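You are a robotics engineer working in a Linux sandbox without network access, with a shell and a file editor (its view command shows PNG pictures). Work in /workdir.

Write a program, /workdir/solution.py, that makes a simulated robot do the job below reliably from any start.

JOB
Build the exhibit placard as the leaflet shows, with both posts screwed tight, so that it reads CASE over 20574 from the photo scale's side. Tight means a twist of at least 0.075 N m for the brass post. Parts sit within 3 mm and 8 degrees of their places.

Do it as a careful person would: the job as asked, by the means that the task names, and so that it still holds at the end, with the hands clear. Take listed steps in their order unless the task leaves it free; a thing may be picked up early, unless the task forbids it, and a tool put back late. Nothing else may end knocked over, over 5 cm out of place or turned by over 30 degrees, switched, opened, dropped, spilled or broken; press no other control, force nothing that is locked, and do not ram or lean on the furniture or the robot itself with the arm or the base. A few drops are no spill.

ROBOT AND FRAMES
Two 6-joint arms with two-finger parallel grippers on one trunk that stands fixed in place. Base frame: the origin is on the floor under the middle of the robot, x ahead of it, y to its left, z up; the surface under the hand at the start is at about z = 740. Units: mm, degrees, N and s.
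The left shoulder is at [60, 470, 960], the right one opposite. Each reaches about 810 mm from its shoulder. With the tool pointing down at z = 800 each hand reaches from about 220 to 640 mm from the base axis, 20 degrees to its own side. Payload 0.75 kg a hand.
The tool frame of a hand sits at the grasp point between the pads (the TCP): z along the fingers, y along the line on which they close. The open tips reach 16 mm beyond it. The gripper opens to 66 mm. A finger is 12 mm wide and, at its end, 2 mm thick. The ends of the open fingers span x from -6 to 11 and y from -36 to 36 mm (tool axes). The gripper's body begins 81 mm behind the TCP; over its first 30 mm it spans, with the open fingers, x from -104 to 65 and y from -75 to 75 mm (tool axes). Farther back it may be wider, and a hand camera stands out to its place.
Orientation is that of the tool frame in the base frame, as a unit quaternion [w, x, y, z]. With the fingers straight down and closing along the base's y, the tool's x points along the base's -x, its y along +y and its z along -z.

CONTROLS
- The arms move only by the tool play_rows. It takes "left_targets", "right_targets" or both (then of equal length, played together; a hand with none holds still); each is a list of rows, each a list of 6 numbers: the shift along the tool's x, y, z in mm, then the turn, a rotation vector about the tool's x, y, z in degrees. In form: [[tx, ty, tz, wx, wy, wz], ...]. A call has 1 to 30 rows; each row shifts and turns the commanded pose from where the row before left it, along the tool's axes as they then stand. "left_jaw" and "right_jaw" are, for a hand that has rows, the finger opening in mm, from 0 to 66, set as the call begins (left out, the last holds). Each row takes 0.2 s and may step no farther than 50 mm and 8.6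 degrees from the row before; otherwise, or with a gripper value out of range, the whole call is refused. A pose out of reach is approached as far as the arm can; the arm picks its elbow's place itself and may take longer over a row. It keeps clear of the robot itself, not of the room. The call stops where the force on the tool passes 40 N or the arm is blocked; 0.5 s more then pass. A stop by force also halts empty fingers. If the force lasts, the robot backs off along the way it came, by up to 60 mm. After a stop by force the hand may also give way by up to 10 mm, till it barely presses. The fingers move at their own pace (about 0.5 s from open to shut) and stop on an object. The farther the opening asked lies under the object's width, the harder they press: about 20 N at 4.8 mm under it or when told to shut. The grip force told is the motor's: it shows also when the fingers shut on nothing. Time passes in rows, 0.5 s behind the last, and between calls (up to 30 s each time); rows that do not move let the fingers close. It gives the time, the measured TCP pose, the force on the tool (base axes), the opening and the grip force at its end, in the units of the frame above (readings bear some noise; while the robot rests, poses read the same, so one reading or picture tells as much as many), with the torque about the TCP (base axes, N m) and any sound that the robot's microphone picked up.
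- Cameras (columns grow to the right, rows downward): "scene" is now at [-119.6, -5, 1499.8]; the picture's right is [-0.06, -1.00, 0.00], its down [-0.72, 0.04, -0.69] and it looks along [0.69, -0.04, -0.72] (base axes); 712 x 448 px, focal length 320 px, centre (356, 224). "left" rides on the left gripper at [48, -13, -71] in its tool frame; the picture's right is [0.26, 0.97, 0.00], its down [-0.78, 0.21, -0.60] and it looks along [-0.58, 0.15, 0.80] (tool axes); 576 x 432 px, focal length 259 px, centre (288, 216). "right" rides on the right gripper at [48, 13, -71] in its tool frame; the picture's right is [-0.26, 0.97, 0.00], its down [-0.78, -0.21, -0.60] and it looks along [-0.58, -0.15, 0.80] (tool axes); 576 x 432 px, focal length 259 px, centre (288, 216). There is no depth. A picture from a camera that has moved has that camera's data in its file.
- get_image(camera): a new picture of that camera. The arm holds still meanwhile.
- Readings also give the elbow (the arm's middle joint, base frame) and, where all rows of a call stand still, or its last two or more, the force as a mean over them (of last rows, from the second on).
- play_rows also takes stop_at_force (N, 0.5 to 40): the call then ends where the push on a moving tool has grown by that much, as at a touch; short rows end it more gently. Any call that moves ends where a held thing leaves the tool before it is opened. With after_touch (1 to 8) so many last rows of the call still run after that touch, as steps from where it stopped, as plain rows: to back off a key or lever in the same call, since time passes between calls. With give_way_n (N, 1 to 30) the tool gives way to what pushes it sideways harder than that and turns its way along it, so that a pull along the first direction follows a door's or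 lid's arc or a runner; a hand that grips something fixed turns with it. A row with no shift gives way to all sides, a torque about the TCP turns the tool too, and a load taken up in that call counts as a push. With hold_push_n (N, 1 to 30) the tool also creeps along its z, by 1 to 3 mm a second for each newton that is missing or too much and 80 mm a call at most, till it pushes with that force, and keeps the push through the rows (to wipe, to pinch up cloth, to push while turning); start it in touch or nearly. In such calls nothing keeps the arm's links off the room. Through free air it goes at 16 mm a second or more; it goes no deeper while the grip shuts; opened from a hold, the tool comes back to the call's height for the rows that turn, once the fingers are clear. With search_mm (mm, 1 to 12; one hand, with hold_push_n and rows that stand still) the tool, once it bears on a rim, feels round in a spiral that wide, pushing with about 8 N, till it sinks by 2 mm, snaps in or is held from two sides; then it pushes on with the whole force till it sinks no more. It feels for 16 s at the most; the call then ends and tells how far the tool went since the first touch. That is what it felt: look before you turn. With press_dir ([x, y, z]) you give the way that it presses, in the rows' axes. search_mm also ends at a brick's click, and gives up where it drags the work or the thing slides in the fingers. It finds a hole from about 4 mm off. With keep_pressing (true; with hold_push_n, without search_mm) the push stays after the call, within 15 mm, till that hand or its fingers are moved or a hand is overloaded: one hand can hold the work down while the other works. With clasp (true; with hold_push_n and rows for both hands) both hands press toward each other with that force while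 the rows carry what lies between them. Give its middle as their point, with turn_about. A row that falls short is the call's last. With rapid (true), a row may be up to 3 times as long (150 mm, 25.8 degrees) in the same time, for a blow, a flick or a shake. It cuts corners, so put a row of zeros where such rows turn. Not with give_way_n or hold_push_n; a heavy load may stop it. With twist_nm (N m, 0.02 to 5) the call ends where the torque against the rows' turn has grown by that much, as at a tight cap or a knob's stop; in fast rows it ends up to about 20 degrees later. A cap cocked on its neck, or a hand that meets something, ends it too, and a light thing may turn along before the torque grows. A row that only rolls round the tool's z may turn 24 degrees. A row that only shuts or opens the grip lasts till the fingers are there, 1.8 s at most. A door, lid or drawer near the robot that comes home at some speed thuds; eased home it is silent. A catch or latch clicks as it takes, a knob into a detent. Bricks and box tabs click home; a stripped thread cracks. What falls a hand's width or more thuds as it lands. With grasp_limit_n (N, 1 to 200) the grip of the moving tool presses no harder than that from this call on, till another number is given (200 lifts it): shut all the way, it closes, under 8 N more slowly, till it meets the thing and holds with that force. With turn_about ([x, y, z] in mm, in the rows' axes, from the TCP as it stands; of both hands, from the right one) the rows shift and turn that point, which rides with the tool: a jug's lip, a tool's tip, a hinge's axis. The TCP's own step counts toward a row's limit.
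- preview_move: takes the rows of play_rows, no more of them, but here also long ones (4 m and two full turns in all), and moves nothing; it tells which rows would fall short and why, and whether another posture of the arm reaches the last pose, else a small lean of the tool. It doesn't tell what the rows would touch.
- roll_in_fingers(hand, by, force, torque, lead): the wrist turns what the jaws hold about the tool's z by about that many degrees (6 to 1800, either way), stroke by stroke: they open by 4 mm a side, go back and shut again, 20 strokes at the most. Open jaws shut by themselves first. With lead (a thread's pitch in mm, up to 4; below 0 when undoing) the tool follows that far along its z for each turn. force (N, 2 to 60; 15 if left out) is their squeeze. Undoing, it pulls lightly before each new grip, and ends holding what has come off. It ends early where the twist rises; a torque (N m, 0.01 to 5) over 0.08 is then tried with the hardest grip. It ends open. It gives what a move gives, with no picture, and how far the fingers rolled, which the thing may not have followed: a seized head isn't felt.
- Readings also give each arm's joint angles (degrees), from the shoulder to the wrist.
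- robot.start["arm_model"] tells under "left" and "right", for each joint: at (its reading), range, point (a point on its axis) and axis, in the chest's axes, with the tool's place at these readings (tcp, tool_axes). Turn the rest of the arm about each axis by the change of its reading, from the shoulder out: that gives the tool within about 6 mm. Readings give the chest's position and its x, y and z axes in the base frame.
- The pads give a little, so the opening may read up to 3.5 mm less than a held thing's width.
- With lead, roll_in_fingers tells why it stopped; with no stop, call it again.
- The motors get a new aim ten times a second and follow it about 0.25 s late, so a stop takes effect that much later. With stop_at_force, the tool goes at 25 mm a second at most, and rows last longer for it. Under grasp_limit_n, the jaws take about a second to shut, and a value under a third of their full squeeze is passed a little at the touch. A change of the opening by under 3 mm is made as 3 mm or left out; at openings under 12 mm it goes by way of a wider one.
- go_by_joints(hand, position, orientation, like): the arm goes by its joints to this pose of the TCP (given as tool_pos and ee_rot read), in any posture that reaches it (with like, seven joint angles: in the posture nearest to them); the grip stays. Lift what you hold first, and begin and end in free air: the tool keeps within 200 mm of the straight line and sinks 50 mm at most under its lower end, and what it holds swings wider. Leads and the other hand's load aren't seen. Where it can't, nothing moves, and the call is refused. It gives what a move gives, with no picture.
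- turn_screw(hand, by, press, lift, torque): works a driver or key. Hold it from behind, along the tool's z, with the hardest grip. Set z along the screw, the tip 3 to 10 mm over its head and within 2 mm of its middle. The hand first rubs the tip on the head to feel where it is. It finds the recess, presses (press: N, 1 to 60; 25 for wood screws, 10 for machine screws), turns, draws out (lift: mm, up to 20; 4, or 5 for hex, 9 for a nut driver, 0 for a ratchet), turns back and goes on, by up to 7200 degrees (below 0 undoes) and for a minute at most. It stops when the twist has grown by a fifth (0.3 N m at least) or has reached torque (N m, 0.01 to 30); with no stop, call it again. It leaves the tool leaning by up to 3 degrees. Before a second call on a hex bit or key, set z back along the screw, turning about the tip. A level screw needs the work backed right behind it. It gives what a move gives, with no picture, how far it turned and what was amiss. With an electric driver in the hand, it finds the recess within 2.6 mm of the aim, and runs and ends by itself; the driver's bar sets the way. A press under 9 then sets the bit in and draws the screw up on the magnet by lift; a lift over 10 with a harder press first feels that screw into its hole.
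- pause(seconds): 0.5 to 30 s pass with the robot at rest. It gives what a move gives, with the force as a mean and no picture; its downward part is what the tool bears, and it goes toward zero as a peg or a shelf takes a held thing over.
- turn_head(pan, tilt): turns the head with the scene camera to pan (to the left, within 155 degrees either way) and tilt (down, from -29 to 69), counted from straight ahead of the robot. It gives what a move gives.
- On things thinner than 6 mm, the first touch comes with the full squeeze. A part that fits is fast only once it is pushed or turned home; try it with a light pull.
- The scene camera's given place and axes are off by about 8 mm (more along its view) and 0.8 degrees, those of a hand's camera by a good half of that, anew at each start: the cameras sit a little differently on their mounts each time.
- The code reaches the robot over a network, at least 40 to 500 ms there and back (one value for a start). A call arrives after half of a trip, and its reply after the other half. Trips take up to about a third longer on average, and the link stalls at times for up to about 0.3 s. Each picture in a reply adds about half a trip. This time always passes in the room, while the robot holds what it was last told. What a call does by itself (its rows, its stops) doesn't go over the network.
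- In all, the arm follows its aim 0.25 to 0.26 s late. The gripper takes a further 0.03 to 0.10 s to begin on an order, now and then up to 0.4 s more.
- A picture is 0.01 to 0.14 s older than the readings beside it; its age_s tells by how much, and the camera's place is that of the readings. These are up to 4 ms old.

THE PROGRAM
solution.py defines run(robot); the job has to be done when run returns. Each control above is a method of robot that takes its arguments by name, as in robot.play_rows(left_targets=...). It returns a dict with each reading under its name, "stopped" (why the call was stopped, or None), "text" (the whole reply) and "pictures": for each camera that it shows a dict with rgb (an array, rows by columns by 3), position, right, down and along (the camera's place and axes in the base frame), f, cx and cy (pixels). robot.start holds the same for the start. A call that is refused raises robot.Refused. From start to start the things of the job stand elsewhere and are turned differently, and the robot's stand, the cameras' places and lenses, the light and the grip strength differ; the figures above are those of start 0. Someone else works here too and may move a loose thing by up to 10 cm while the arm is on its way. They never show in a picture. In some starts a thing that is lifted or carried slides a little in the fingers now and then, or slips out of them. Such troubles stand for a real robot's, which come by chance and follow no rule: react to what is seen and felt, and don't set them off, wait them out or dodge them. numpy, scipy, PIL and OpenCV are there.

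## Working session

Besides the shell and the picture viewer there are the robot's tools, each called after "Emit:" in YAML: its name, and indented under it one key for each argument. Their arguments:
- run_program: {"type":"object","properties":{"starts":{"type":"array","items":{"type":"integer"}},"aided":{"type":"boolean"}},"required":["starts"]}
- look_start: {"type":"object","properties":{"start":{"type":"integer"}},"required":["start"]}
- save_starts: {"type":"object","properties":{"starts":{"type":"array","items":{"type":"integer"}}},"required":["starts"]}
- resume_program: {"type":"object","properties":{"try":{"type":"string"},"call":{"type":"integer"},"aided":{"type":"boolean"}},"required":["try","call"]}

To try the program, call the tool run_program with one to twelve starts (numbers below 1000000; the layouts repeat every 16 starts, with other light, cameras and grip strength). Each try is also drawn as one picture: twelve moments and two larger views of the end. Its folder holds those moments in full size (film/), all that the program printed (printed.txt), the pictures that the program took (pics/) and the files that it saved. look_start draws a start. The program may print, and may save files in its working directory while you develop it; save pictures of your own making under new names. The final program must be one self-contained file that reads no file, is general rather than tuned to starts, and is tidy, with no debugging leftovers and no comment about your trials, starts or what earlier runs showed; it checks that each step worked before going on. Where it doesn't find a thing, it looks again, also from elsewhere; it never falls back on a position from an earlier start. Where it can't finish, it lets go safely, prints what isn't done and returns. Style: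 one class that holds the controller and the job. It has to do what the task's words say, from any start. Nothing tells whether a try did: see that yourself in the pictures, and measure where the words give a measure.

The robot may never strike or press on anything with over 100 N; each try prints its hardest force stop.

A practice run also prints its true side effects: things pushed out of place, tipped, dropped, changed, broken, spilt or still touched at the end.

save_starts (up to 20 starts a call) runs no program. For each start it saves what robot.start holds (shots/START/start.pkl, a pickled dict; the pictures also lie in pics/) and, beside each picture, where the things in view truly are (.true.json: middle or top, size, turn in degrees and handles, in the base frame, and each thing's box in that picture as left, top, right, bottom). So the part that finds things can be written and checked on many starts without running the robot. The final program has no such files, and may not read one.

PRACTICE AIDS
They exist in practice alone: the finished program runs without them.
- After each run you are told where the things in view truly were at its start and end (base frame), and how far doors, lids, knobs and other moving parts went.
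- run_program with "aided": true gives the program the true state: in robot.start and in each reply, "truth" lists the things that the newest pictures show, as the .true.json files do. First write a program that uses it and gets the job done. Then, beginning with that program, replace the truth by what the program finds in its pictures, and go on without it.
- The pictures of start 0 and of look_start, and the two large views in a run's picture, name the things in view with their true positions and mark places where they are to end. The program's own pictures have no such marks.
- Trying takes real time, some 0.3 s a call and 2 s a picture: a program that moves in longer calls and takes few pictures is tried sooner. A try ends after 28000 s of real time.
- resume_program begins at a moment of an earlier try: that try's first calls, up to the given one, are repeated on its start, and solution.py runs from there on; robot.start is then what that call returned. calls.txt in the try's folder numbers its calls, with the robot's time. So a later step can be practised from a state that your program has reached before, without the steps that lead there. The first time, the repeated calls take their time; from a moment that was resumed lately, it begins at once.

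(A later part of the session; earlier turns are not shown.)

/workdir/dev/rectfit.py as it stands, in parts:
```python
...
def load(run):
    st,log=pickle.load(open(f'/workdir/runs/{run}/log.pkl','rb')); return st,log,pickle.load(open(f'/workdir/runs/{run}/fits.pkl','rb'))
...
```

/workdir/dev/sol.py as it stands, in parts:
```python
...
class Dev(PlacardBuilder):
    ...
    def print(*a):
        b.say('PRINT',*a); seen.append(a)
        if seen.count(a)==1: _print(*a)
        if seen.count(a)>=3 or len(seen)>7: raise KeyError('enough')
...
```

Emit:
run_program:
  starts: [19,20,22,23,24,25,26,27]
  aided: true

```text
start 19: the program ran to its end; ended at 1834 s after 963 calls; force stops 0; side effects: none; picture: runs/022_start19/film.png
truly, at the start (base frame, mm): placard base middle [439.0, -28.0, 754.0], turned -89.0 degrees; number tile middle [305.0, 178.0, 765.0], turned -119.0 degrees; number tile middle [397.0, 407.0, 765.0], turned -119.0 degrees; number tile middle [636.0, -131.0, 765.0], turned -71.0 degrees; number tile middle [671.0, 202.0, 765.0], turned 141.0 degrees; number tile middle [633.0, 85.0, 765.0], turned 160.0 degrees; letter tile middle [534.0, -103.0, 765.0], turned 107.0 degrees; letter tile middle [318.0, 333.0, 765.0], turned -24.0 degrees; letter tile middle [589.0, 288.0, 765.0], turned 141.0 degrees; letter tile middle [579.0, 211.0, 765.0], turned 158.0 degrees; letter rail middle [310.0, -50.0, 749.0], turned -104.0 degrees; title bar middle [581.0, -40.0, 758.0], turned 89.0 degrees; photo scale middle [462.0, -386.0, 748.0], turned 109.0 degrees; brass post middle [602.0, -285.0, 812.0], turned -64.0 degrees; brass post middle [628.0, -339.0, 812.0], turned -64.0 degrees; tile block middle [450.0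, 265.0, 748.0], turned -90.0 degrees
truly, at the end (base frame, mm): placard base middle [438.0, -28.0, 754.0], turned -89.0 degrees; number tile middle [456.0, 68.0, 777.0], turned -89.0 degrees; number tile middle [458.0, 20.0, 777.0], turned -89.0 degrees; number tile middle [458.0, -27.0, 777.0], turned -89.0 degrees; number tile middle [458.0, -75.0, 777.0], turned -89.0 degrees; number tile middle [460.0, -123.0, 777.0], turned -89.0 degrees; letter tile middle [457.0, 44.0, 837.0], turned -89.0 degrees; letter tile middle [458.0, -3.0, 837.0], turned -89.0 degrees; letter tile middle [459.0, -51.0, 837.0], turned -89.0 degrees; letter tile middle [459.0, -99.0, 837.0], turned -89.0 degrees; letter rail middle [458.0, -27.0, 815.0], turned -89.0 degrees; title bar middle [457.0, -27.0, 884.0], turned 91.0 degrees; photo scale middle [408.0, -28.0, 772.0], turned 91.0 degrees; brass post middle [456.0, 111.0, 822.0], turned 3.0 degrees; brass post middle [460.0, -165.0, 822.0], turned -60.0 degrees; powder jar middle [365.0, -605.0, 763.0], turned -90.0 degrees
truly, parts that move: brown mailer right inner wall turns from 90 (shut) to 0 (open) degrees: -0 at the start, -0 to -0 on the way, -0 at the end
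Setback: the post isn't tight yet.
Setback: the title is not where it was.
The placard is built.

start 20: the program ran to its end; ended at 1034 s after 554 calls; force stops 0; side effects: ep post1 is still touched; picture: runs/022_start20/film.png
truly, at the start (base frame, mm): placard base middle [527.0, 56.0, 754.0], turned -92.0 degrees; number tile middle [566.0, 374.0, 765.0], turned -155.0 degrees; number tile middle [387.0, 80.0, 765.0], turned 60.0 degrees; number tile middle [419.0, 145.0, 765.0], turned -34.0 degrees; number tile middle [429.0, 195.0, 765.0], turned -47.0 degrees; number tile middle [560.0, 281.0, 765.0], turned -160.0 degrees; letter tile middle [320.0, 317.0, 765.0], turned -134.0 degrees; letter tile middle [499.0, 531.0, 765.0], turned 13.0 degrees; letter tile middle [306.0, 376.0, 765.0], turned -66.0 degrees; letter tile middle [705.0, 329.0, 765.0], turned -62.0 degrees; letter rail middle [337.0, 47.0, 749.0], turned -89.0 degrees; title bar middle [631.0, 130.0, 758.0], turned -90.0 degrees; photo scale middle [317.0, -236.0, 748.0], turned -73.0 degrees; brass post middle [468.0, -231.0, 812.0], turned -84.0 degrees; brass post middle [474.0, -290.0, 812.0], turned -84.0 degrees; post block middle [473.0, -262.0, 758.0], turned -84.0 degrees
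truly, at the end (base frame, mm): placard base middle [525.0, 52.0, 754.0], turned -93.0 degrees; number tile middle [566.0, 374.0, 765.0], turned -155.0 degrees; number tile middle [387.0, 80.0, 765.0], turned 60.0 degrees; number tile middle [419.0, 145.0, 765.0], turned -34.0 degrees; number tile middle [429.0, 195.0, 765.0], turned -47.0 degrees; number tile middle [560.0, 281.0, 765.0], turned -160.0 degrees; letter tile middle [320.0, 317.0, 765.0], turned -134.0 degrees; letter tile middle [499.0, 531.0, 765.0], turned 13.0 degrees; letter tile middle [306.0, 376.0, 765.0], turned -66.0 degrees; letter tile middle [705.0, 329.0, 765.0], turned -62.0 degrees; letter rail middle [337.0, 47.0, 749.0], turned -89.0 degrees; title bar middle [268.0, 105.0, 758.0], turned 96.0 degrees; photo scale middle [317.0, -236.0, 748.0], turned -73.0 degrees; brass post middle [552.0, 189.0, 822.0], turned -80.0 degrees; brass post middle [537.0, -87.0, 822.0], turned -152.0 degrees; post block middle [470.0, -263.0, 758.0], turned -84.0 degrees
Setback: the fingers missed the post.
n(seen)>7: raise KeyError('enough')
                                        ^^^^^^^^^^^^^^^^^^^^^^^^
KeyError: 'enough'

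start 22: the program ran to its end; ended at 2192 s after 937 calls; force stops 0; side effects: none; picture: runs/022_start22/film.png
truly, at the start (base frame, mm): placard base middle [443.0, -56.0, 754.0], turned -84.0 degrees; number tile middle [316.0, 337.0, 765.0], turned 150.0 degrees; number tile middle [292.0, 286.0, 765.0], turned 103.0 degrees; number tile middle [371.0, 414.0, 765.0], turned -9.0 degrees; number tile middle [613.0, 378.0, 765.0], turned -18.0 degrees; number tile middle [433.0, 407.0, 765.0], turned 63.0 degrees; letter tile middle [339.0, 152.0, 765.0], turned 4.0 degrees; letter tile middle [287.0, 228.0, 765.0], turned -134.0 degrees; letter tile middle [303.0, 413.0, 765.0], turned 69.0 degrees; letter tile middle [691.0, 320.0, 765.0], turned 90.0 degrees; letter rail middle [299.0, -38.0, 749.0], turned -95.0 degrees; title bar middle [606.0, -189.0, 758.0], turned 103.0 degrees; photo scale middle [280.0, -351.0, 748.0], turned 98.0 degrees; brass post middle [406.0, -330.0, 812.0], turned -77.0 degrees; brass post middle [420.0, -389.0, 812.0], turned -77.0 degrees; tile block middle [450.0, 265.0, 748.0], turned -90.0 degrees
truly, at the end (base frame, mm): placard base middle [440.0, -54.0, 754.0], turned -83.0 degrees; number tile middle [448.0, 45.0, 777.0], turned -83.0 degrees; number tile middle [454.0, -4.0, 777.0], turned 97.0 degrees; number tile middle [460.0, -50.0, 777.0], turned -83.0 degrees; number tile middle [466.0, -99.0, 777.0], turned -82.0 degrees; number tile middle [473.0, -146.0, 777.0], turned -83.0 degrees; letter tile middle [451.0, 26.0, 841.0], turned -83.0 degrees; letter tile middle [456.0, -25.0, 844.0], turned -71.0 degrees; letter tile middle [463.0, -75.0, 838.0], turned -81.0 degrees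; letter tile middle [345.0, 9.0, 746.0], turned 98.0 degrees; letter rail middle [460.0, -50.0, 815.0], turned -83.0 degrees; title bar middle [606.0, -189.0, 758.0], turned 103.0 degrees; photo scale middle [280.0, -351.0, 748.0], turned 98.0 degrees; brass post middle [478.0, -188.0, 822.0], turned -96.0 degrees; powder jar middle [365.0, -605.0, 763.0], turned -90.0 degrees; tile block middle [450.0, 265.0, 748.0], turned -90.0 degrees
Setback: the post isn't tight yet.
Setback: the tile was misread.
Setback: the left arm was stopped on its way.
Setback: no grip on the letter can be reached.
n(seen)>7: raise KeyError('enough')
                                        ^^^^^^^^^^^^^^^^^^^^^^^^
KeyError: 'enough'

start 23: the program ran to its end; ended at 1578 s after 782 calls; force stops 0; side effects: none; picture: runs/022_start23/film.png
truly, at the start (base frame, mm): placard base middle [448.0, -9.0, 754.0], turned -94.0 degrees; number tile middle [298.0, 255.0, 765.0], turned -172.0 degrees; number tile middle [596.0, 233.0, 765.0], turned 149.0 degrees; number tile middle [629.0, 370.0, 765.0], turned -73.0 degrees; number tile middle [299.0, 351.0, 765.0], turned -132.0 degrees; number tile middle [618.0, 149.0, 765.0], turned 159.0 degrees; letter tile middle [498.0, 416.0, 765.0], turned 36.0 degrees; letter tile middle [572.0, 293.0, 765.0], turned -49.0 degrees; letter tile middle [297.0, 192.0, 765.0], turned 167.0 degrees; letter tile middle [628.0, 65.0, 765.0], turned 83.0 degrees; letter rail middle [292.0, -18.0, 749.0], turned -99.0 degrees; title bar middle [559.0, -10.0, 758.0], turned -91.0 degrees; photo scale middle [323.0, -325.0, 748.0], turned 120.0 degrees; brass post middle [445.0, -335.0, 812.0], turned -57.0 degrees; brass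 post middle [478.0, -385.0, 812.0], turned -57.0 degrees; tile block middle [450.0, 265.0, 748.0], turned -90.0 degrees
truly, at the end (base frame, mm): placard base middle [448.0, -9.0, 754.0], turned -94.0 degrees; number tile middle [474.0, 86.0, 777.0], turned -94.0 degrees; number tile middle [471.0, 38.0, 777.0], turned -94.0 degrees; number tile middle [468.0, -11.0, 777.0], turned -94.0 degrees; number tile middle [465.0, -59.0, 777.0], turned -94.0 degrees; number tile middle [461.0, -105.0, 777.0], turned -94.0 degrees; letter tile middle [474.0, 62.0, 837.0], turned -94.0 degrees; letter tile middle [470.0, 14.0, 837.0], turned -94.0 degrees; letter tile middle [467.0, -34.0, 837.0], turned -94.0 degrees; letter tile middle [463.0, -81.0, 837.0], turned -94.0 degrees; letter rail middle [468.0, -10.0, 815.0], turned -94.0 degrees; title bar middle [468.0, -9.0, 884.0], turned -94.0 degrees; photo scale middle [418.0, -8.0, 772.0], turned 86.0 degrees; brass post middle [477.0, 127.0, 822.0], turned 9.0 degrees; brass post middle [458.0, -148.0, 822.0], turned -70.0 degrees; powder jar middle [365.0, -605.0, 763.0], turned -90.0 degrees
The placard is built.

start 24: the program ran to its end; ended at 1424 s after 734 calls; force stops 0; side effects: none; picture: runs/022_start24/film.png
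truly, at the start (base frame, mm): placard base middle [418.0, 63.0, 754.0], turned -81.0 degrees; number tile middle [318.0, 456.0, 765.0], turned 128.0 degrees; number tile middle [563.0, 141.0, 765.0], turned -23.0 degrees; number tile middle [591.0, 332.0, 765.0], turned -155.0 degrees; number tile middle [291.0, 268.0, 765.0], turned -101.0 degrees; number tile middle [320.0, 330.0, 765.0], turned -92.0 degrees; letter tile middle [671.0, 406.0, 765.0], turned 177.0 degrees; letter tile middle [580.0, 387.0, 765.0], turned -139.0 degrees; letter tile middle [496.0, 501.0, 765.0], turned 24.0 degrees; letter tile middle [613.0, 216.0, 765.0], turned -177.0 degrees; letter rail middle [290.0, -44.0, 749.0], turned -92.0 degrees; title bar middle [613.0, -68.0, 758.0], turned -88.0 degrees; photo scale middle [401.0, -313.0, 748.0], turned -84.0 degrees; brass post middle [503.0, -220.0, 812.0], turned -100.0 degrees; brass post middle [492.0, -279.0, 812.0], turned -100.0 degrees; tile block middle [450.0, 365.0, 748.0], turned -90.0 degrees
truly, at the end (base frame, mm): placard base middle [417.0, 63.0, 754.0], turned -81.0 degrees; number tile middle [423.0, 161.0, 777.0], turned -81.0 degrees; number tile middle [430.0, 113.0, 777.0], turned -81.0 degrees; number tile middle [438.0, 65.0, 777.0], turned -82.0 degrees; number tile middle [444.0, 18.0, 777.0], turned -81.0 degrees; number tile middle [452.0, -30.0, 777.0], turned -81.0 degrees; letter tile middle [427.0, 138.0, 837.0], turned -81.0 degrees; letter tile middle [434.0, 91.0, 837.0], turned -81.0 degrees; letter tile middle [440.0, 43.0, 837.0], turned -81.0 degrees; letter tile middle [448.0, -4.0, 837.0], turned -81.0 degrees; letter rail middle [437.0, 67.0, 815.0], turned -81.0 degrees; title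 bar middle [437.0, 67.0, 884.0], turned -81.0 degrees; photo scale middle [389.0, 58.0, 772.0], turned -81.0 degrees; brass post middle [416.0, 202.0, 822.0], turned 14.0 degrees; brass post middle [458.0, -71.0, 822.0], turned -109.0 degrees; powder jar middle [365.0, -505.0, 763.0], turned -90.0 degrees
Setback: the scale isn't in its place.
The placard is built.

start 25: the program ran to its end; ended at 1558 s after 794 calls; force stops 0; side effects: none; picture: runs/022_start25/film.png
truly, at the start (base frame, mm): placard base middle [459.0, -39.0, 754.0], turned -89.0 degrees; number tile middle [588.0, 369.0, 765.0], turned -116.0 degrees; number tile middle [388.0, 207.0, 772.0], turned -90.0 degrees; number tile middle [638.0, 301.0, 765.0], turned -43.0 degrees; number tile middle [331.0, 163.0, 765.0], turned -158.0 degrees; number tile middle [567.0, 179.0, 765.0], turned -15.0 degrees; letter tile middle [443.0, 440.0, 765.0], turned -96.0 degrees; letter tile middle [318.0, 334.0, 765.0], turned -158.0 degrees; letter tile middle [300.0, 94.0, 765.0], turned 156.0 degrees; letter tile middle [315.0, 245.0, 765.0], turned 159.0 degrees; letter rail middle [306.0, -120.0, 749.0], turned -79.0 degrees; title bar middle [615.0, -53.0, 758.0], turned 88.0 degrees; photo scale middle [398.0, -326.0, 748.0], turned -83.0 degrees; brass post middle [569.0, -314.0, 812.0], turned -57.0 degrees; brass post middle [601.0, -364.0, 812.0], turned -57.0 degrees; tile block middle [450.0, 265.0, 748.0], turned -90.0 degrees
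truly, at the end (base frame, mm): placard base middle [459.0, -39.0, 754.0], turned -89.0 degrees; number tile middle [477.0, 58.0, 777.0], turned -89.0 degrees; number tile middle [478.0, 10.0, 777.0], turned -89.0 degrees; number tile middle [479.0, -38.0, 777.0], turned -88.0 degrees; number tile middle [480.0, -86.0, 777.0], turned -89.0 degrees; number tile middle [480.0, -135.0, 777.0], turned -89.0 degrees; letter tile middle [477.0, 33.0, 837.0], turned -87.0 degrees; letter tile middle [479.0, -15.0, 837.0], turned -88.0 degrees; letter tile middle [479.0, -62.0, 837.0], turned -88.0 degrees; letter tile middle [481.0, -110.0, 837.0], turned -89.0 degrees; letter rail middle [479.0, -38.0, 815.0], turned -88.0 degrees; title bar middle [479.0, -38.0, 884.0], turned 91.0 degrees; photo scale middle [429.0, -39.0, 772.0], turned -89.0 degrees; brass post middle [476.0, 100.0, 822.0], turned 13.0 degrees; brass post middle [482.0, -176.0, 822.0], turned -65.0 degrees; powder jar middle [365.0, -605.0, 763.0], turned -90.0 degrees
The placard is built.

start 26: the program ran to its end; ended at 1311 s after 748 calls; force stops 0; side effects: none; picture: runs/022_start26/film.png
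truly, at the start (base frame, mm): placard base middle [496.0, 85.0, 754.0], turned -88.0 degrees; number tile middle [354.0, 235.0, 765.0], turned -158.0 degrees; number tile middle [638.0, 422.0, 765.0], turned 15.0 degrees; number tile middle [305.0, 417.0, 765.0], turned -33.0 degrees; number tile middle [577.0, 322.0, 765.0], turned -38.0 degrees; number tile middle [578.0, 441.0, 765.0], turned 105.0 degrees; letter tile middle [294.0, 243.0, 765.0], turned 153.0 degrees; letter tile middle [633.0, 327.0, 765.0], turned -98.0 degrees; letter tile middle [628.0, 234.0, 765.0], turned -21.0 degrees; letter tile middle [608.0, 79.0, 765.0], turned 81.0 degrees; letter rail middle [374.0, -3.0, 749.0], turned -92.0 degrees; title bar middle [637.0, -137.0, 758.0], turned -86.0 degrees; photo scale middle [400.0, -270.0, 748.0], turned -135.0 degrees; brass post middle [530.0, -144.0, 812.0], turned -86.0 degrees; brass post middle [535.0, -204.0, 812.0], turned -86.0 degrees; tile block middle [450.0, 365.0, 748.0], turned -90.0 degrees
truly, at the end (base frame, mm): placard base middle [493.0, 80.0, 754.0], turned -90.0 degrees; number tile middle [514.0, 176.0, 777.0], turned -90.0 degrees; number tile middle [513.0, 128.0, 777.0], turned -90.0 degrees; number tile middle [513.0, 80.0, 777.0], turned -90.0 degrees; number tile middle [514.0, 32.0, 777.0], turned -90.0 degrees; number tile middle [514.0, -17.0, 777.0], turned -89.0 degrees; letter tile middle [514.0, 151.0, 837.0], turned -90.0 degrees; letter tile middle [514.0, 102.0, 837.0], turned -90.0 degrees; letter tile middle [514.0, 54.0, 837.0], turned -90.0 degrees; letter tile middle [608.0, 79.0, 765.0], turned 81.0 degrees; letter rail middle [514.0, 79.0, 815.0], turned -90.0 degrees; title bar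 middle [637.0, -137.0, 758.0], turned -86.0 degrees; photo scale middle [400.0, -270.0, 748.0], turned -135.0 degrees; brass post middle [513.0, 218.0, 822.0], turned -91.0 degrees; brass post middle [513.0, -58.0, 822.0], turned -122.0 degrees; powder jar middle [365.0, -505.0, 763.0], turned -90.0 degrees
Setback: the fingers missed the post.
Setback: no grip on the letter can be reached.
n(seen)>7: raise KeyError('enough')
                                        ^^^^^^^^^^^^^^^^^^^^^^^^
KeyError: 'enough'

start 27: the program ran to its end; ended at 1336 s after 705 calls; force stops 0; side effects: none; picture: runs/022_start27/film.png
truly, at the start (base frame, mm): placard base middle [436.0, 19.0, 754.0], turned -92.0 degrees; number tile middle [575.0, 259.0, 765.0], turned 129.0 degrees; number tile middle [690.0, 399.0, 765.0], turned -74.0 degrees; number tile middle [616.0, 69.0, 765.0], turned -38.0 degrees; number tile middle [471.0, 498.0, 765.0], turned -39.0 degrees; number tile middle [329.0, 222.0, 765.0], turned 38.0 degrees; letter tile middle [715.0, 279.0, 765.0], turned 124.0 degrees; letter tile middle [288.0, 171.0, 765.0], turned -134.0 degrees; letter tile middle [641.0, 142.0, 765.0], turned -120.0 degrees; letter tile middle [318.0, 287.0, 765.0], turned -73.0 degrees; letter rail middle [340.0, 20.0, 749.0], turned -90.0 degrees; title bar middle [556.0, 33.0, 758.0], turned 84.0 degrees; photo scale middle [417.0, -314.0, 748.0], turned 51.0 degrees; brass post middle [547.0, -232.0, 812.0], turned -78.0 degrees; brass post middle [559.0, -291.0, 812.0], turned -78.0 degrees; tile block middle [450.0, 315.0, 748.0], turned -90.0 degrees
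truly, at the end (base frame, mm): placard base middle [435.0, 19.0, 754.0], turned -92.0 degrees; number tile middle [458.0, 114.0, 777.0], turned -92.0 degrees; number tile middle [457.0, 66.0, 777.0], turned -92.0 degrees; number tile middle [456.0, 18.0, 777.0], turned -92.0 degrees; number tile middle [454.0, -30.0, 777.0], turned -92.0 degrees; number tile middle [451.0, -78.0, 777.0], turned -91.0 degrees; letter tile middle [458.0, 90.0, 837.0], turned -92.0 degrees; letter tile middle [457.0, 41.0, 837.0], turned -92.0 degrees; letter tile middle [455.0, -6.0, 837.0], turned -92.0 degrees; letter tile middle [453.0, -55.0, 837.0], turned -92.0 degrees; letter rail middle [455.0, 18.0, 815.0], turned -92.0 degrees; title bar middle [455.0, 18.0, 884.0], turned 88.0 degrees; photo scale middle [406.0, 20.0, 772.0], turned 88.0 degrees; brass post middle [460.0, 157.0, 822.0], turned 19.0 degrees; brass post middle [450.0, -119.0, 822.0], turned -80.0 degrees; powder jar middle [365.0, -555.0, 763.0], turned -90.0 degrees
The placard is built.
```

```bash
cd /workdir && grep -h "PECK post\|WIND\|SCREWED\|PRINT\|>> \(put\|screw\|confirm\) ('post" runs/022_start20/notes.txt | cut -c1-190 | awk 'NR<=8 || NR>16' | head -60
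```

```text
74 >> put ('post', 6) t=177
117 PECK post -1.3 aim [0. 0.] hover [-0.81 -1.45  6.12] seen [-0.22 -0.13 -1.28  0.09 -0.3  -0.18] F [-10.4   6.    7. ]
120 >> confirm ('post', 6) t=260
121 >> screw ('post', 6) t=260
137 WIND left n 41 320 0.05 before [(-79.0, 760.0)] [([527.0, 56.0], -92.0)]
149 WIND left n 41 320 0.05 before [(-39.0, 759.0)] [([527.0, 56.0], -92.0)]
161 WIND left n 41 320 0.08 before [(2.0, 758.0)] [([527.0, 56.0], -92.0)]
170 WIND left n 41 320 0.06 before [(46.0, 757.0)] [([527.0, 56.0], -92.0)]
266 PECK post -2.0 aim [ 1.06 -1.34] hover [ 1.28 -1.84  6.55] seen [ 0.82 -0.03 -1.99 -0.13  0.13 -0.04] F [-9.6 -9.3 11.1]
269 >> confirm ('post', 7) t=572
270 >> screw ('post', 7) t=572
283 WIND right n 10 72 0.1 before [(-150.0, 760.0)] [([527.0, 56.0], -92.0)]
293 WIND right n 10 72 0.11 before [(135.0, 760.0)] [([527.0, 56.0], -92.0)]
302 WIND right n 10 72 0.06 before [(62.0, 760.0)] [([527.0, 56.0], -92.0)]
312 WIND right n 10 72 0.06 before [(-9.0, 759.0)] [([527.0, 56.0], -92.0)]
320 WIND right n 10 72 0.07 before [(-79.0, 759.0)] [([527.0, 56.0], -92.0)]
328 WIND right n 10 72 0.07 before [(-150.0, 759.0)] [([527.0, 55.0], -92.0)]
336 WIND right n 10 72 0.03 before [(138.0, 759.0)] [([526.0, 55.0], -92.0)]
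345 WIND right n 10 72 0.05 before [(64.0, 759.0)] [([526.0, 55.0], -92.0)]
354 WIND right n 10 72 0.06 before [(-8.0, 758.0)] [([526.0, 55.0], -92.0)]
361 WIND right n 10 72 0.08 before [(-79.0, 758.0)] [([526.0, 55.0], -92.0)]
371 WIND right n 10 72 0.07 before [(-149.0, 758.0)] [([526.0, 55.0], -92.0)]
378 WIND right n 10 72 0.05 before [(140.0, 758.0)] [([526.0, 55.0], -93.0)]
388 WIND right n 10 72 0.06 before [(67.0, 758.0)] [([526.0, 55.0], -93.0)]
396 WIND right n 10 72 0.06 before [(-5.0, 758.0)] [([526.0, 55.0], -92.0)]
406 WIND right n 10 72 0.08 before [(-76.0, 757.0)] [([526.0, 55.0], -92.0)]
416 WIND right n 10 72 0.06 before [(-146.0, 757.0)] [([526.0, 55.0], -92.0)]
424 WIND right n 10 72 0.07 before [(142.0, 757.0)] [([526.0, 55.0], -93.0)]
434 WIND right n 10 72 0.11 before [(71.0, 757.0)] [([526.0, 55.0], -93.0)]
443 WIND right n 10 72 0.04 before [(-4.0, 757.0)] [([525.0, 55.0], -93.0)]
453 WIND right n 10 72 None before [(-76.0, 756.0)] [([525.0, 55.0], -93.0)]
463 WIND right n 11 40 0.23 before [(-141.0, 756.0)] [([525.0, 55.0], -93.0)]
473 WIND right n 11 40 0.22 before [(-151.0, 756.0)] [([525.0, 55.0], -93.0)]
480 PRINT Setback: the fingers missed the post.
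485 >> confirm ('post', 7) t=918
488 >> screw ('post', 7) t=930
502 WIND right n 12 0 None before [(-151.0, 756.0)] [([525.0, 54.0], -93.0)]
509 PRINT Setback: the fingers missed the post.
515 >> confirm ('post', 7) t=974
517 >> screw ('post', 7) t=981
527 WIND right n 12 0 None before [(-150.0, 756.0)] [([526.0, 54.0], -93.0)]
537 WIND right n 11 40 0.07 before [(-151.0, 756.0)] [([526.0, 54.0], -93.0)]
547 WIND right n 11 40 0.15 before [(-152.0, 756.0)] [([524.0, 53.0], -94.0)]
554 PRINT Setback: the fingers missed the post.
```

```bash
cd /workdir && for s in 19 20 22 23 24 25 26 27; do echo -n "$s: "; grep -h "PECK\|SCREWED\|PRINT" runs/022_start$s/notes.txt | awk '{ if($2=="PECK") printf "%s%s", substr($3,1,1), ($4<2?" ":""); else if($2=="SCREWED") printf "[%s %s] ",$3,$4; else printf "<%s> ",$1 }'; echo; done
```

```text
19: p [1696.0 0.140] p <358> [1046.0 0.130] n n n n n rl l l l <842> ttttt s <963> 
20: p [1650.0 0.140] pp <480> <509> <554> 
22: p <235> p [1448.0 0.180] [1000 0.200] nn <484> nn n n n r l lll llllll <899> <912> <925> <937> 
23: pppp [1432.0 0.165] p [1440.0 0.210] n nnn n n n r l l l l t s <782> 
24: p [1432.0 0.155] p [1424.0 0.175] nn nn nn n r l l l l t s <715> <734> 
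25: pp [1424.0 0.170] p [1432.0 0.125] n n n n n r ll l l ll t ss <794> 
26: p [1432.0 0.230] p <375> <413> [1558.0 0.120] n nn n n n r l l l <745> <747> <748> 
27: p [1440.0 0.145] pp [1432.0 0.090] n n n n nn r l l l l t s <705> 
```

```bash
cd /workdir && cat dev/calls.py; python3 - <<'E'
import pickle,numpy as np
for run,a,b in (('20',462,481),('20',503,510),('26',362,376),('26',404,414)):
  st,log=pickle.load(open(f'/workdir/runs/022_start{run}/log.pkl','rb'))
  for k in range(a,b):
    n,ar,r=log[k-1]
    if n!='play_rows': continue
    h='left' if 'left_targets' in ar else 'right'
    print(run,k,h[0],len(ar[h+'_targets']),ar.get(h+'_jaw',''),r[h+'_tool_pos'],'gap',r[h+'_finger_gap'],r[h+'_grasp_force'],'F',r[h+'_force'],'Tz',r[h+'_ft_torque'][2],r['stopped'] or '')
  print()
E
grep -h "WIND" runs/022_start19/notes.txt | tail -22 | cut -c1-70;  grep -h "WIND" runs/022_start22/notes.txt | cut -c1-70 | head -28
```

```text
# python3 dev/calls.py RUN a b hand
import sys,pickle,numpy as np
np.set_printoptions(precision=1,suppress=True,linewidth=200)
st,log=pickle.load(open(f'/workdir/runs/{sys.argv[1]}/log.pkl','rb'))
for n in range(int(sys.argv[2]),min(int(sys.argv[3]),len(log))+1):
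    name,a,r=log[n-1]
    if name!='play_rows': print(n,name,a if name!='go_by_joints' else '',r.get('refused','')); continue
    h='left' if 'left_targets' in a else 'right'; R=np.array(a[h+'_targets'])
    print(n,h[0],len(R),R.sum(0),a.get(h+'_jaw',''),'pos',np.array(r[h+'_tool_pos']),'q',np.delete(r[h+'_joint angles'],2),'F',np.array(r[h+'_force']),'gap',r[h+'_finger_gap'],r['stopped'] or '')
20 462 r 3 30.0 [539.8, -84.0, 814.9] gap 29.9 0.0 F [-0.2, 0.5, -2.1] Tz 0.03 
20 463 r 12  [538.4, -80.4, 815.2] gap 29.9 0.0 F [-9.0, -6.3, 1.0] Tz -0.07 
20 465 r 2  [538.7, -79.4, 815.2] gap 29.9 0.0 F [4.9, 4.3, 7.4] Tz -0.1 
20 466 r 2  [538.8, -79.8, 815.2] gap 29.9 0.0 F [-0.6, 1.2, 4.6] Tz -0.11 
20 467 r 2  [538.5, -80.0, 815.2] gap 29.9 0.0 F [-6.7, -2.6, 3.3] Tz -0.11 
20 468 r 2  [538.8, -80.1, 815.1] gap 29.9 0.1 F [-6.4, -2.9, 3.0] Tz -0.05 
20 469 r 2  [543.0, -83.3, 815.4] gap 29.9 0.2 F [7.4, 6.1, -0.2] Tz -0.01 
20 470 r 4 0.0 [540.5, -82.2, 815.1] gap 15.1 32.5 F [-2.1, -0.6, -0.9] Tz 0.02 
20 471 r 10  [542.3, -83.7, 814.4] gap 15.1 33.0 F [-2.2, -0.4, -2.9] Tz 0.22 
20 472 r 3 30.0 [542.8, -83.6, 815.7] gap 29.9 0.0 F [2.1, 0.9, -1.5] Tz 0.05 
20 473 r 12  [544.1, -86.2, 815.0] gap 29.9 0.1 F [-8.3, -6.7, 0.7] Tz -0.01 
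20 475 r 2  [544.3, -85.7, 815.1] gap 29.9 0.1 F [-7.2, -4.3, 0.7] Tz -0.09 
20 476 r 2  [544.1, -85.6, 815.1] gap 29.9 0.1 F [-4.5, -5.0, 2.5] Tz -0.04 
20 477 r 2  [544.5, -83.2, 815.4] gap 29.9 0.1 F [-0.3, -0.3, 4.5] Tz -0.03 
20 478 r 2  [541.5, -77.4, 819.2] gap 29.9 0.0 F [9.6, 6.6, -1.1] Tz -0.01 
20 479 r 2  [542.8, -76.3, 820.1] gap 29.9 0.1 F [-2.5, -1.3, -2.4] Tz 0.02 
20 480 r 4 0.0 [542.4, -73.0, 823.2] gap 7.2 33.5 F [-6.2, -5.0, -0.4] Tz 0.03 

20 504 r 8  [544.2, -79.5, 829.5] gap 30.2 0.1 F [2.6, 1.4, 0.9] Tz 0.03 
20 505 r 3  [539.8, -82.3, 817.4] gap 30.2 0.0 F [0.6, 0.8, 2.0] Tz 0.09 
20 506 r 2  [539.2, -83.2, 815.4] gap 30.2 0.0 F [-7.9, -6.5, 1.5] Tz 0.08 
20 507 r 2  [539.4, -82.3, 815.1] gap 30.2 0.0 F [-6.4, -4.8, 2.9] Tz 0.04 
20 508 r 2  [543.3, -79.2, 822.0] gap 30.2 0.1 F [1.1, 1.2, -1.2] Tz 0.02 
20 509 r 4 0.0 [540.9, -72.9, 821.7] gap 7.2 32.8 F [7.5, 6.4, -0.4] Tz 0.02 

26 362 r 2  [520.8, -52.3, 841.4] gap 30.0 0.0 F [10.1, 9.0, -0.8] Tz -0.07 
26 363 r 2  [520.6, -50.5, 841.2] gap 30.0 0.1 F [-7.6, -7.2, 0.0] Tz -0.05 
26 364 r 2  [521.2, -50.2, 842.8] gap 30.0 0.1 F [-6.3, -4.9, -1.4] Tz 0.04 
26 365 r 4 0.0 [520.8, -50.0, 842.8] gap 11.1 33.6 F [0.4, 0.4, 0.4] Tz 0.01 
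26 366 r 11  [521.0, -49.9, 843.2] gap 11.1 33.1 F [-5.3, -5.2, 0.2] Tz -0.07 stopped in row 3 (right hand): the torque grew by the amount asked; the commanded pose is now the measured one
26 367 r 3 30.0 [520.5, -50.2, 843.4] gap 30.0 0.1 F [-6.2, -6.0, -1.7] Tz 0.01 
26 368 r 4  [521.1, -44.3, 858.6] gap 30.0 0.0 F [-8.6, -5.7, 0.0] Tz -0.06 
26 370 r 7  [523.2, -43.2, 829.7] gap 30.0 0.1 F [0.8, 0.4, 1.6] Tz 0.02 
26 371 r 3  [519.8, -47.8, 813.6] gap 30.0 0.2 F [-2.3, -1.8, 3.0] Tz 0.03 
26 372 r 2  [521.7, -47.0, 815.4] gap 30.0 0.0 F [-8.8, -7.1, 0.1] Tz 0.0 
26 373 r 2  [522.3, -45.6, 816.8] gap 30.0 0.1 F [7.3, 6.3, -2.6] Tz -0.07 
26 374 r 2  [525.0, -43.1, 826.4] gap 30.0 0.0 F [-6.4, -5.2, -0.4] Tz -0.03 
26 375 r 4 0.0 [522.3, -38.3, 825.2] gap 7.2 32.7 F [6.6, 7.2, 2.0] Tz 0.05 

26 404 r 10  [526.2, -47.4, 817.0] gap 15.0 33.0 F [7.8, 6.2, -0.5] Tz 0.21 
26 405 r 3 30.0 [524.9, -46.3, 817.9] gap 30.0 0.0 F [9.3, 7.2, -1.6] Tz 0.04 
26 406 r 12  [519.6, -45.2, 813.7] gap 30.0 0.1 F [-9.2, -6.4, 1.0] Tz -0.06 
26 408 r 2  [521.7, -44.0, 813.7] gap 30.0 0.0 F [-7.5, -6.1, 0.8] Tz -0.02 
26 409 r 2  [526.4, -44.9, 824.5] gap 30.0 0.0 F [9.0, 8.4, -1.8] Tz -0.02 
26 410 r 3  [524.4, -47.7, 813.6] gap 30.0 0.1 F [-1.7, -2.3, 3.0] Tz 0.01 
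26 411 r 2  [526.4, -47.1, 818.1] gap 30.0 0.0 F [10.1, 7.9, -0.9] Tz 0.03 
26 412 r 2  [529.0, -44.6, 826.9] gap 30.0 0.1 F [-6.2, -4.2, -0.7] Tz 0.01 
26 413 r 4 0.0 [526.1, -43.5, 826.9] gap 10.8 33.5 F [-1.9, -2.1, 1.4] Tz 0.0 

167 WIND left n 11 40 0.2 before [(3.0, 756.0)] [([438.0, -28.0], -89.
177 WIND left n 11 40 0.15 before [(3.0, 756.0)] [([438.0, -28.0], -89
227 WIND right n 41 320 0.07 before [(-60.0, 760.0)] [([438.0, -28.0],
236 WIND right n 41 320 0.11 before [(-19.0, 759.0)] [([438.0, -28.0],
245 WIND right n 41 320 0.09 before [(23.0, 758.0)] [([438.0, -28.0], 
257 WIND right n 41 320 0.11 before [(66.0, 757.0)] [([438.0, -28.0], 
269 WIND right n 41 320 0.14 before [(108.0, 757.0)] [([438.0, -28.0],
281 WIND right n 41 320 0.13 before [(-51.0, 756.0)] [([438.0, -28.0],
290 WIND right n 41 320 0.11 before [(-52.0, 756.0)] [([438.0, -28.0],
300 WIND right n 41 320 0.12 before [(-52.0, 756.0)] [([438.0, -28.0],
308 WIND right n 11 40 0.1 before [(-52.0, 756.0)] [([438.0, -28.0], -
318 WIND right n 11 40 0.18 before [(-60.0, 756.0)] [([438.0, -28.0], 
327 WIND right n 11 40 0.17 before [(-60.0, 756.0)] [([438.0, -28.0], 
334 WIND right n 11 40 0.17 before [(-60.0, 756.0)] [([438.0, -28.0], 
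341 WIND right n 11 40 0.15 before [(-60.0, 756.0)] [([438.0, -28.0], 
349 WIND right n 11 40 0.17 before [(-60.0, 756.0)] [([438.0, -28.0], 
357 WIND right n 11 40 0.14 before [(-60.0, 756.0)] [([438.0, -28.0], 
379 WIND right n 41 96 None before [(-60.0, 756.0)] [([438.0, -28.0], 
389 WIND right n 41 48 None before [(-60.0, 756.0)] [([438.0, -28.0], 
398 WIND right n 11 40 0.13 before [(-60.0, 756.0)] [([438.0, -28.0], 
405 WIND right n 11 40 0.13 before [(-60.0, 756.0)] [([438.0, -28.0], 
412 WIND right n 11 40 0.09 before [(-60.0, 756.0)] [([438.0, -28.0], 
107 WIND left n 41 320 0.08 before [(3.0, 760.0)] [([442.0, -56.0], -8
118 WIND left n 41 320 0.1 before [(53.0, 759.0)] [([442.0, -56.0], -8
130 WIND left n 41 320 0.1 before [(99.0, 758.0)] [([442.0, -56.0], -8
142 WIND left n 41 320 0.11 before [(143.0, 758.0)] [([442.0, -56.0], 
152 WIND left n 41 320 0.15 before [(-172.0, 757.0)] [([442.0, -56.0],
161 WIND left n 41 320 0.18 before [(-3.0, 756.0)] [([442.0, -56.0], -
171 WIND left n 41 280 None before [(-4.0, 756.0)] [([442.0, -56.0], -
181 WIND left n 11 40 0.12 before [(-3.0, 756.0)] [([440.0, -54.0], -8
191 WIND left n 11 40 -0.01 before [(-11.0, 756.0)] [([440.0, -54.0], 
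201 WIND left n 11 40 0.14 before [(-10.0, 756.0)] [([440.0, -54.0], -
208 WIND left n 11 40 0.1 before [(-11.0, 756.0)] [([440.0, -54.0], -8
218 WIND left n 11 40 0.14 before [(-11.0, 756.0)] [([440.0, -54.0], -
225 WIND left n 11 40 0.18 before [(-10.0, 756.0)] [([440.0, -54.0], -
234 WIND left n 11 40 0.18 before [(-10.0, 756.0)] [([440.0, -54.0], -
290 WIND right n 42 328 0.12 before [(-81.0, 760.0)] [([440.0, -54.0],
302 WIND right n 42 328 0.1 before [(-48.0, 759.0)] [([440.0, -54.0], 
314 WIND right n 42 328 0.08 before [(-13.0, 758.0)] [([440.0, -54.0],
325 WIND right n 42 328 0.05 before [(19.0, 757.0)] [([440.0, -54.0], 
335 WIND right n 42 136 None before [(53.0, 757.0)] [([440.0, -54.0], 
345 WIND right n 11 40 0.19 before [(-82.0, 756.0)] [([440.0, -54.0], 
355 WIND right n 11 40 0.27 before [(-96.0, 756.0)] [([440.0, -54.0], 
362 WIND right n 11 40 0.21 before [(-96.0, 756.0)] [([440.0, -54.0], 
379 WIND left n 42 8 None before [(-10.0, 756.0)] [([440.0, -54.0], -8
389 WIND left n 42 32 None before [(-10.0, 756.0)] [([440.0, -54.0], -
399 WIND left n 11 40 0.2 before [(-10.0, 756.0)] [([440.0, -54.0], -8
409 WIND left n 11 40 0.19 before [(-10.0, 756.0)] [([440.0, -54.0], -
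418 WIND left n 11 40 0.15 before [(-10.0, 756.0)] [([440.0, -54.0], -
```

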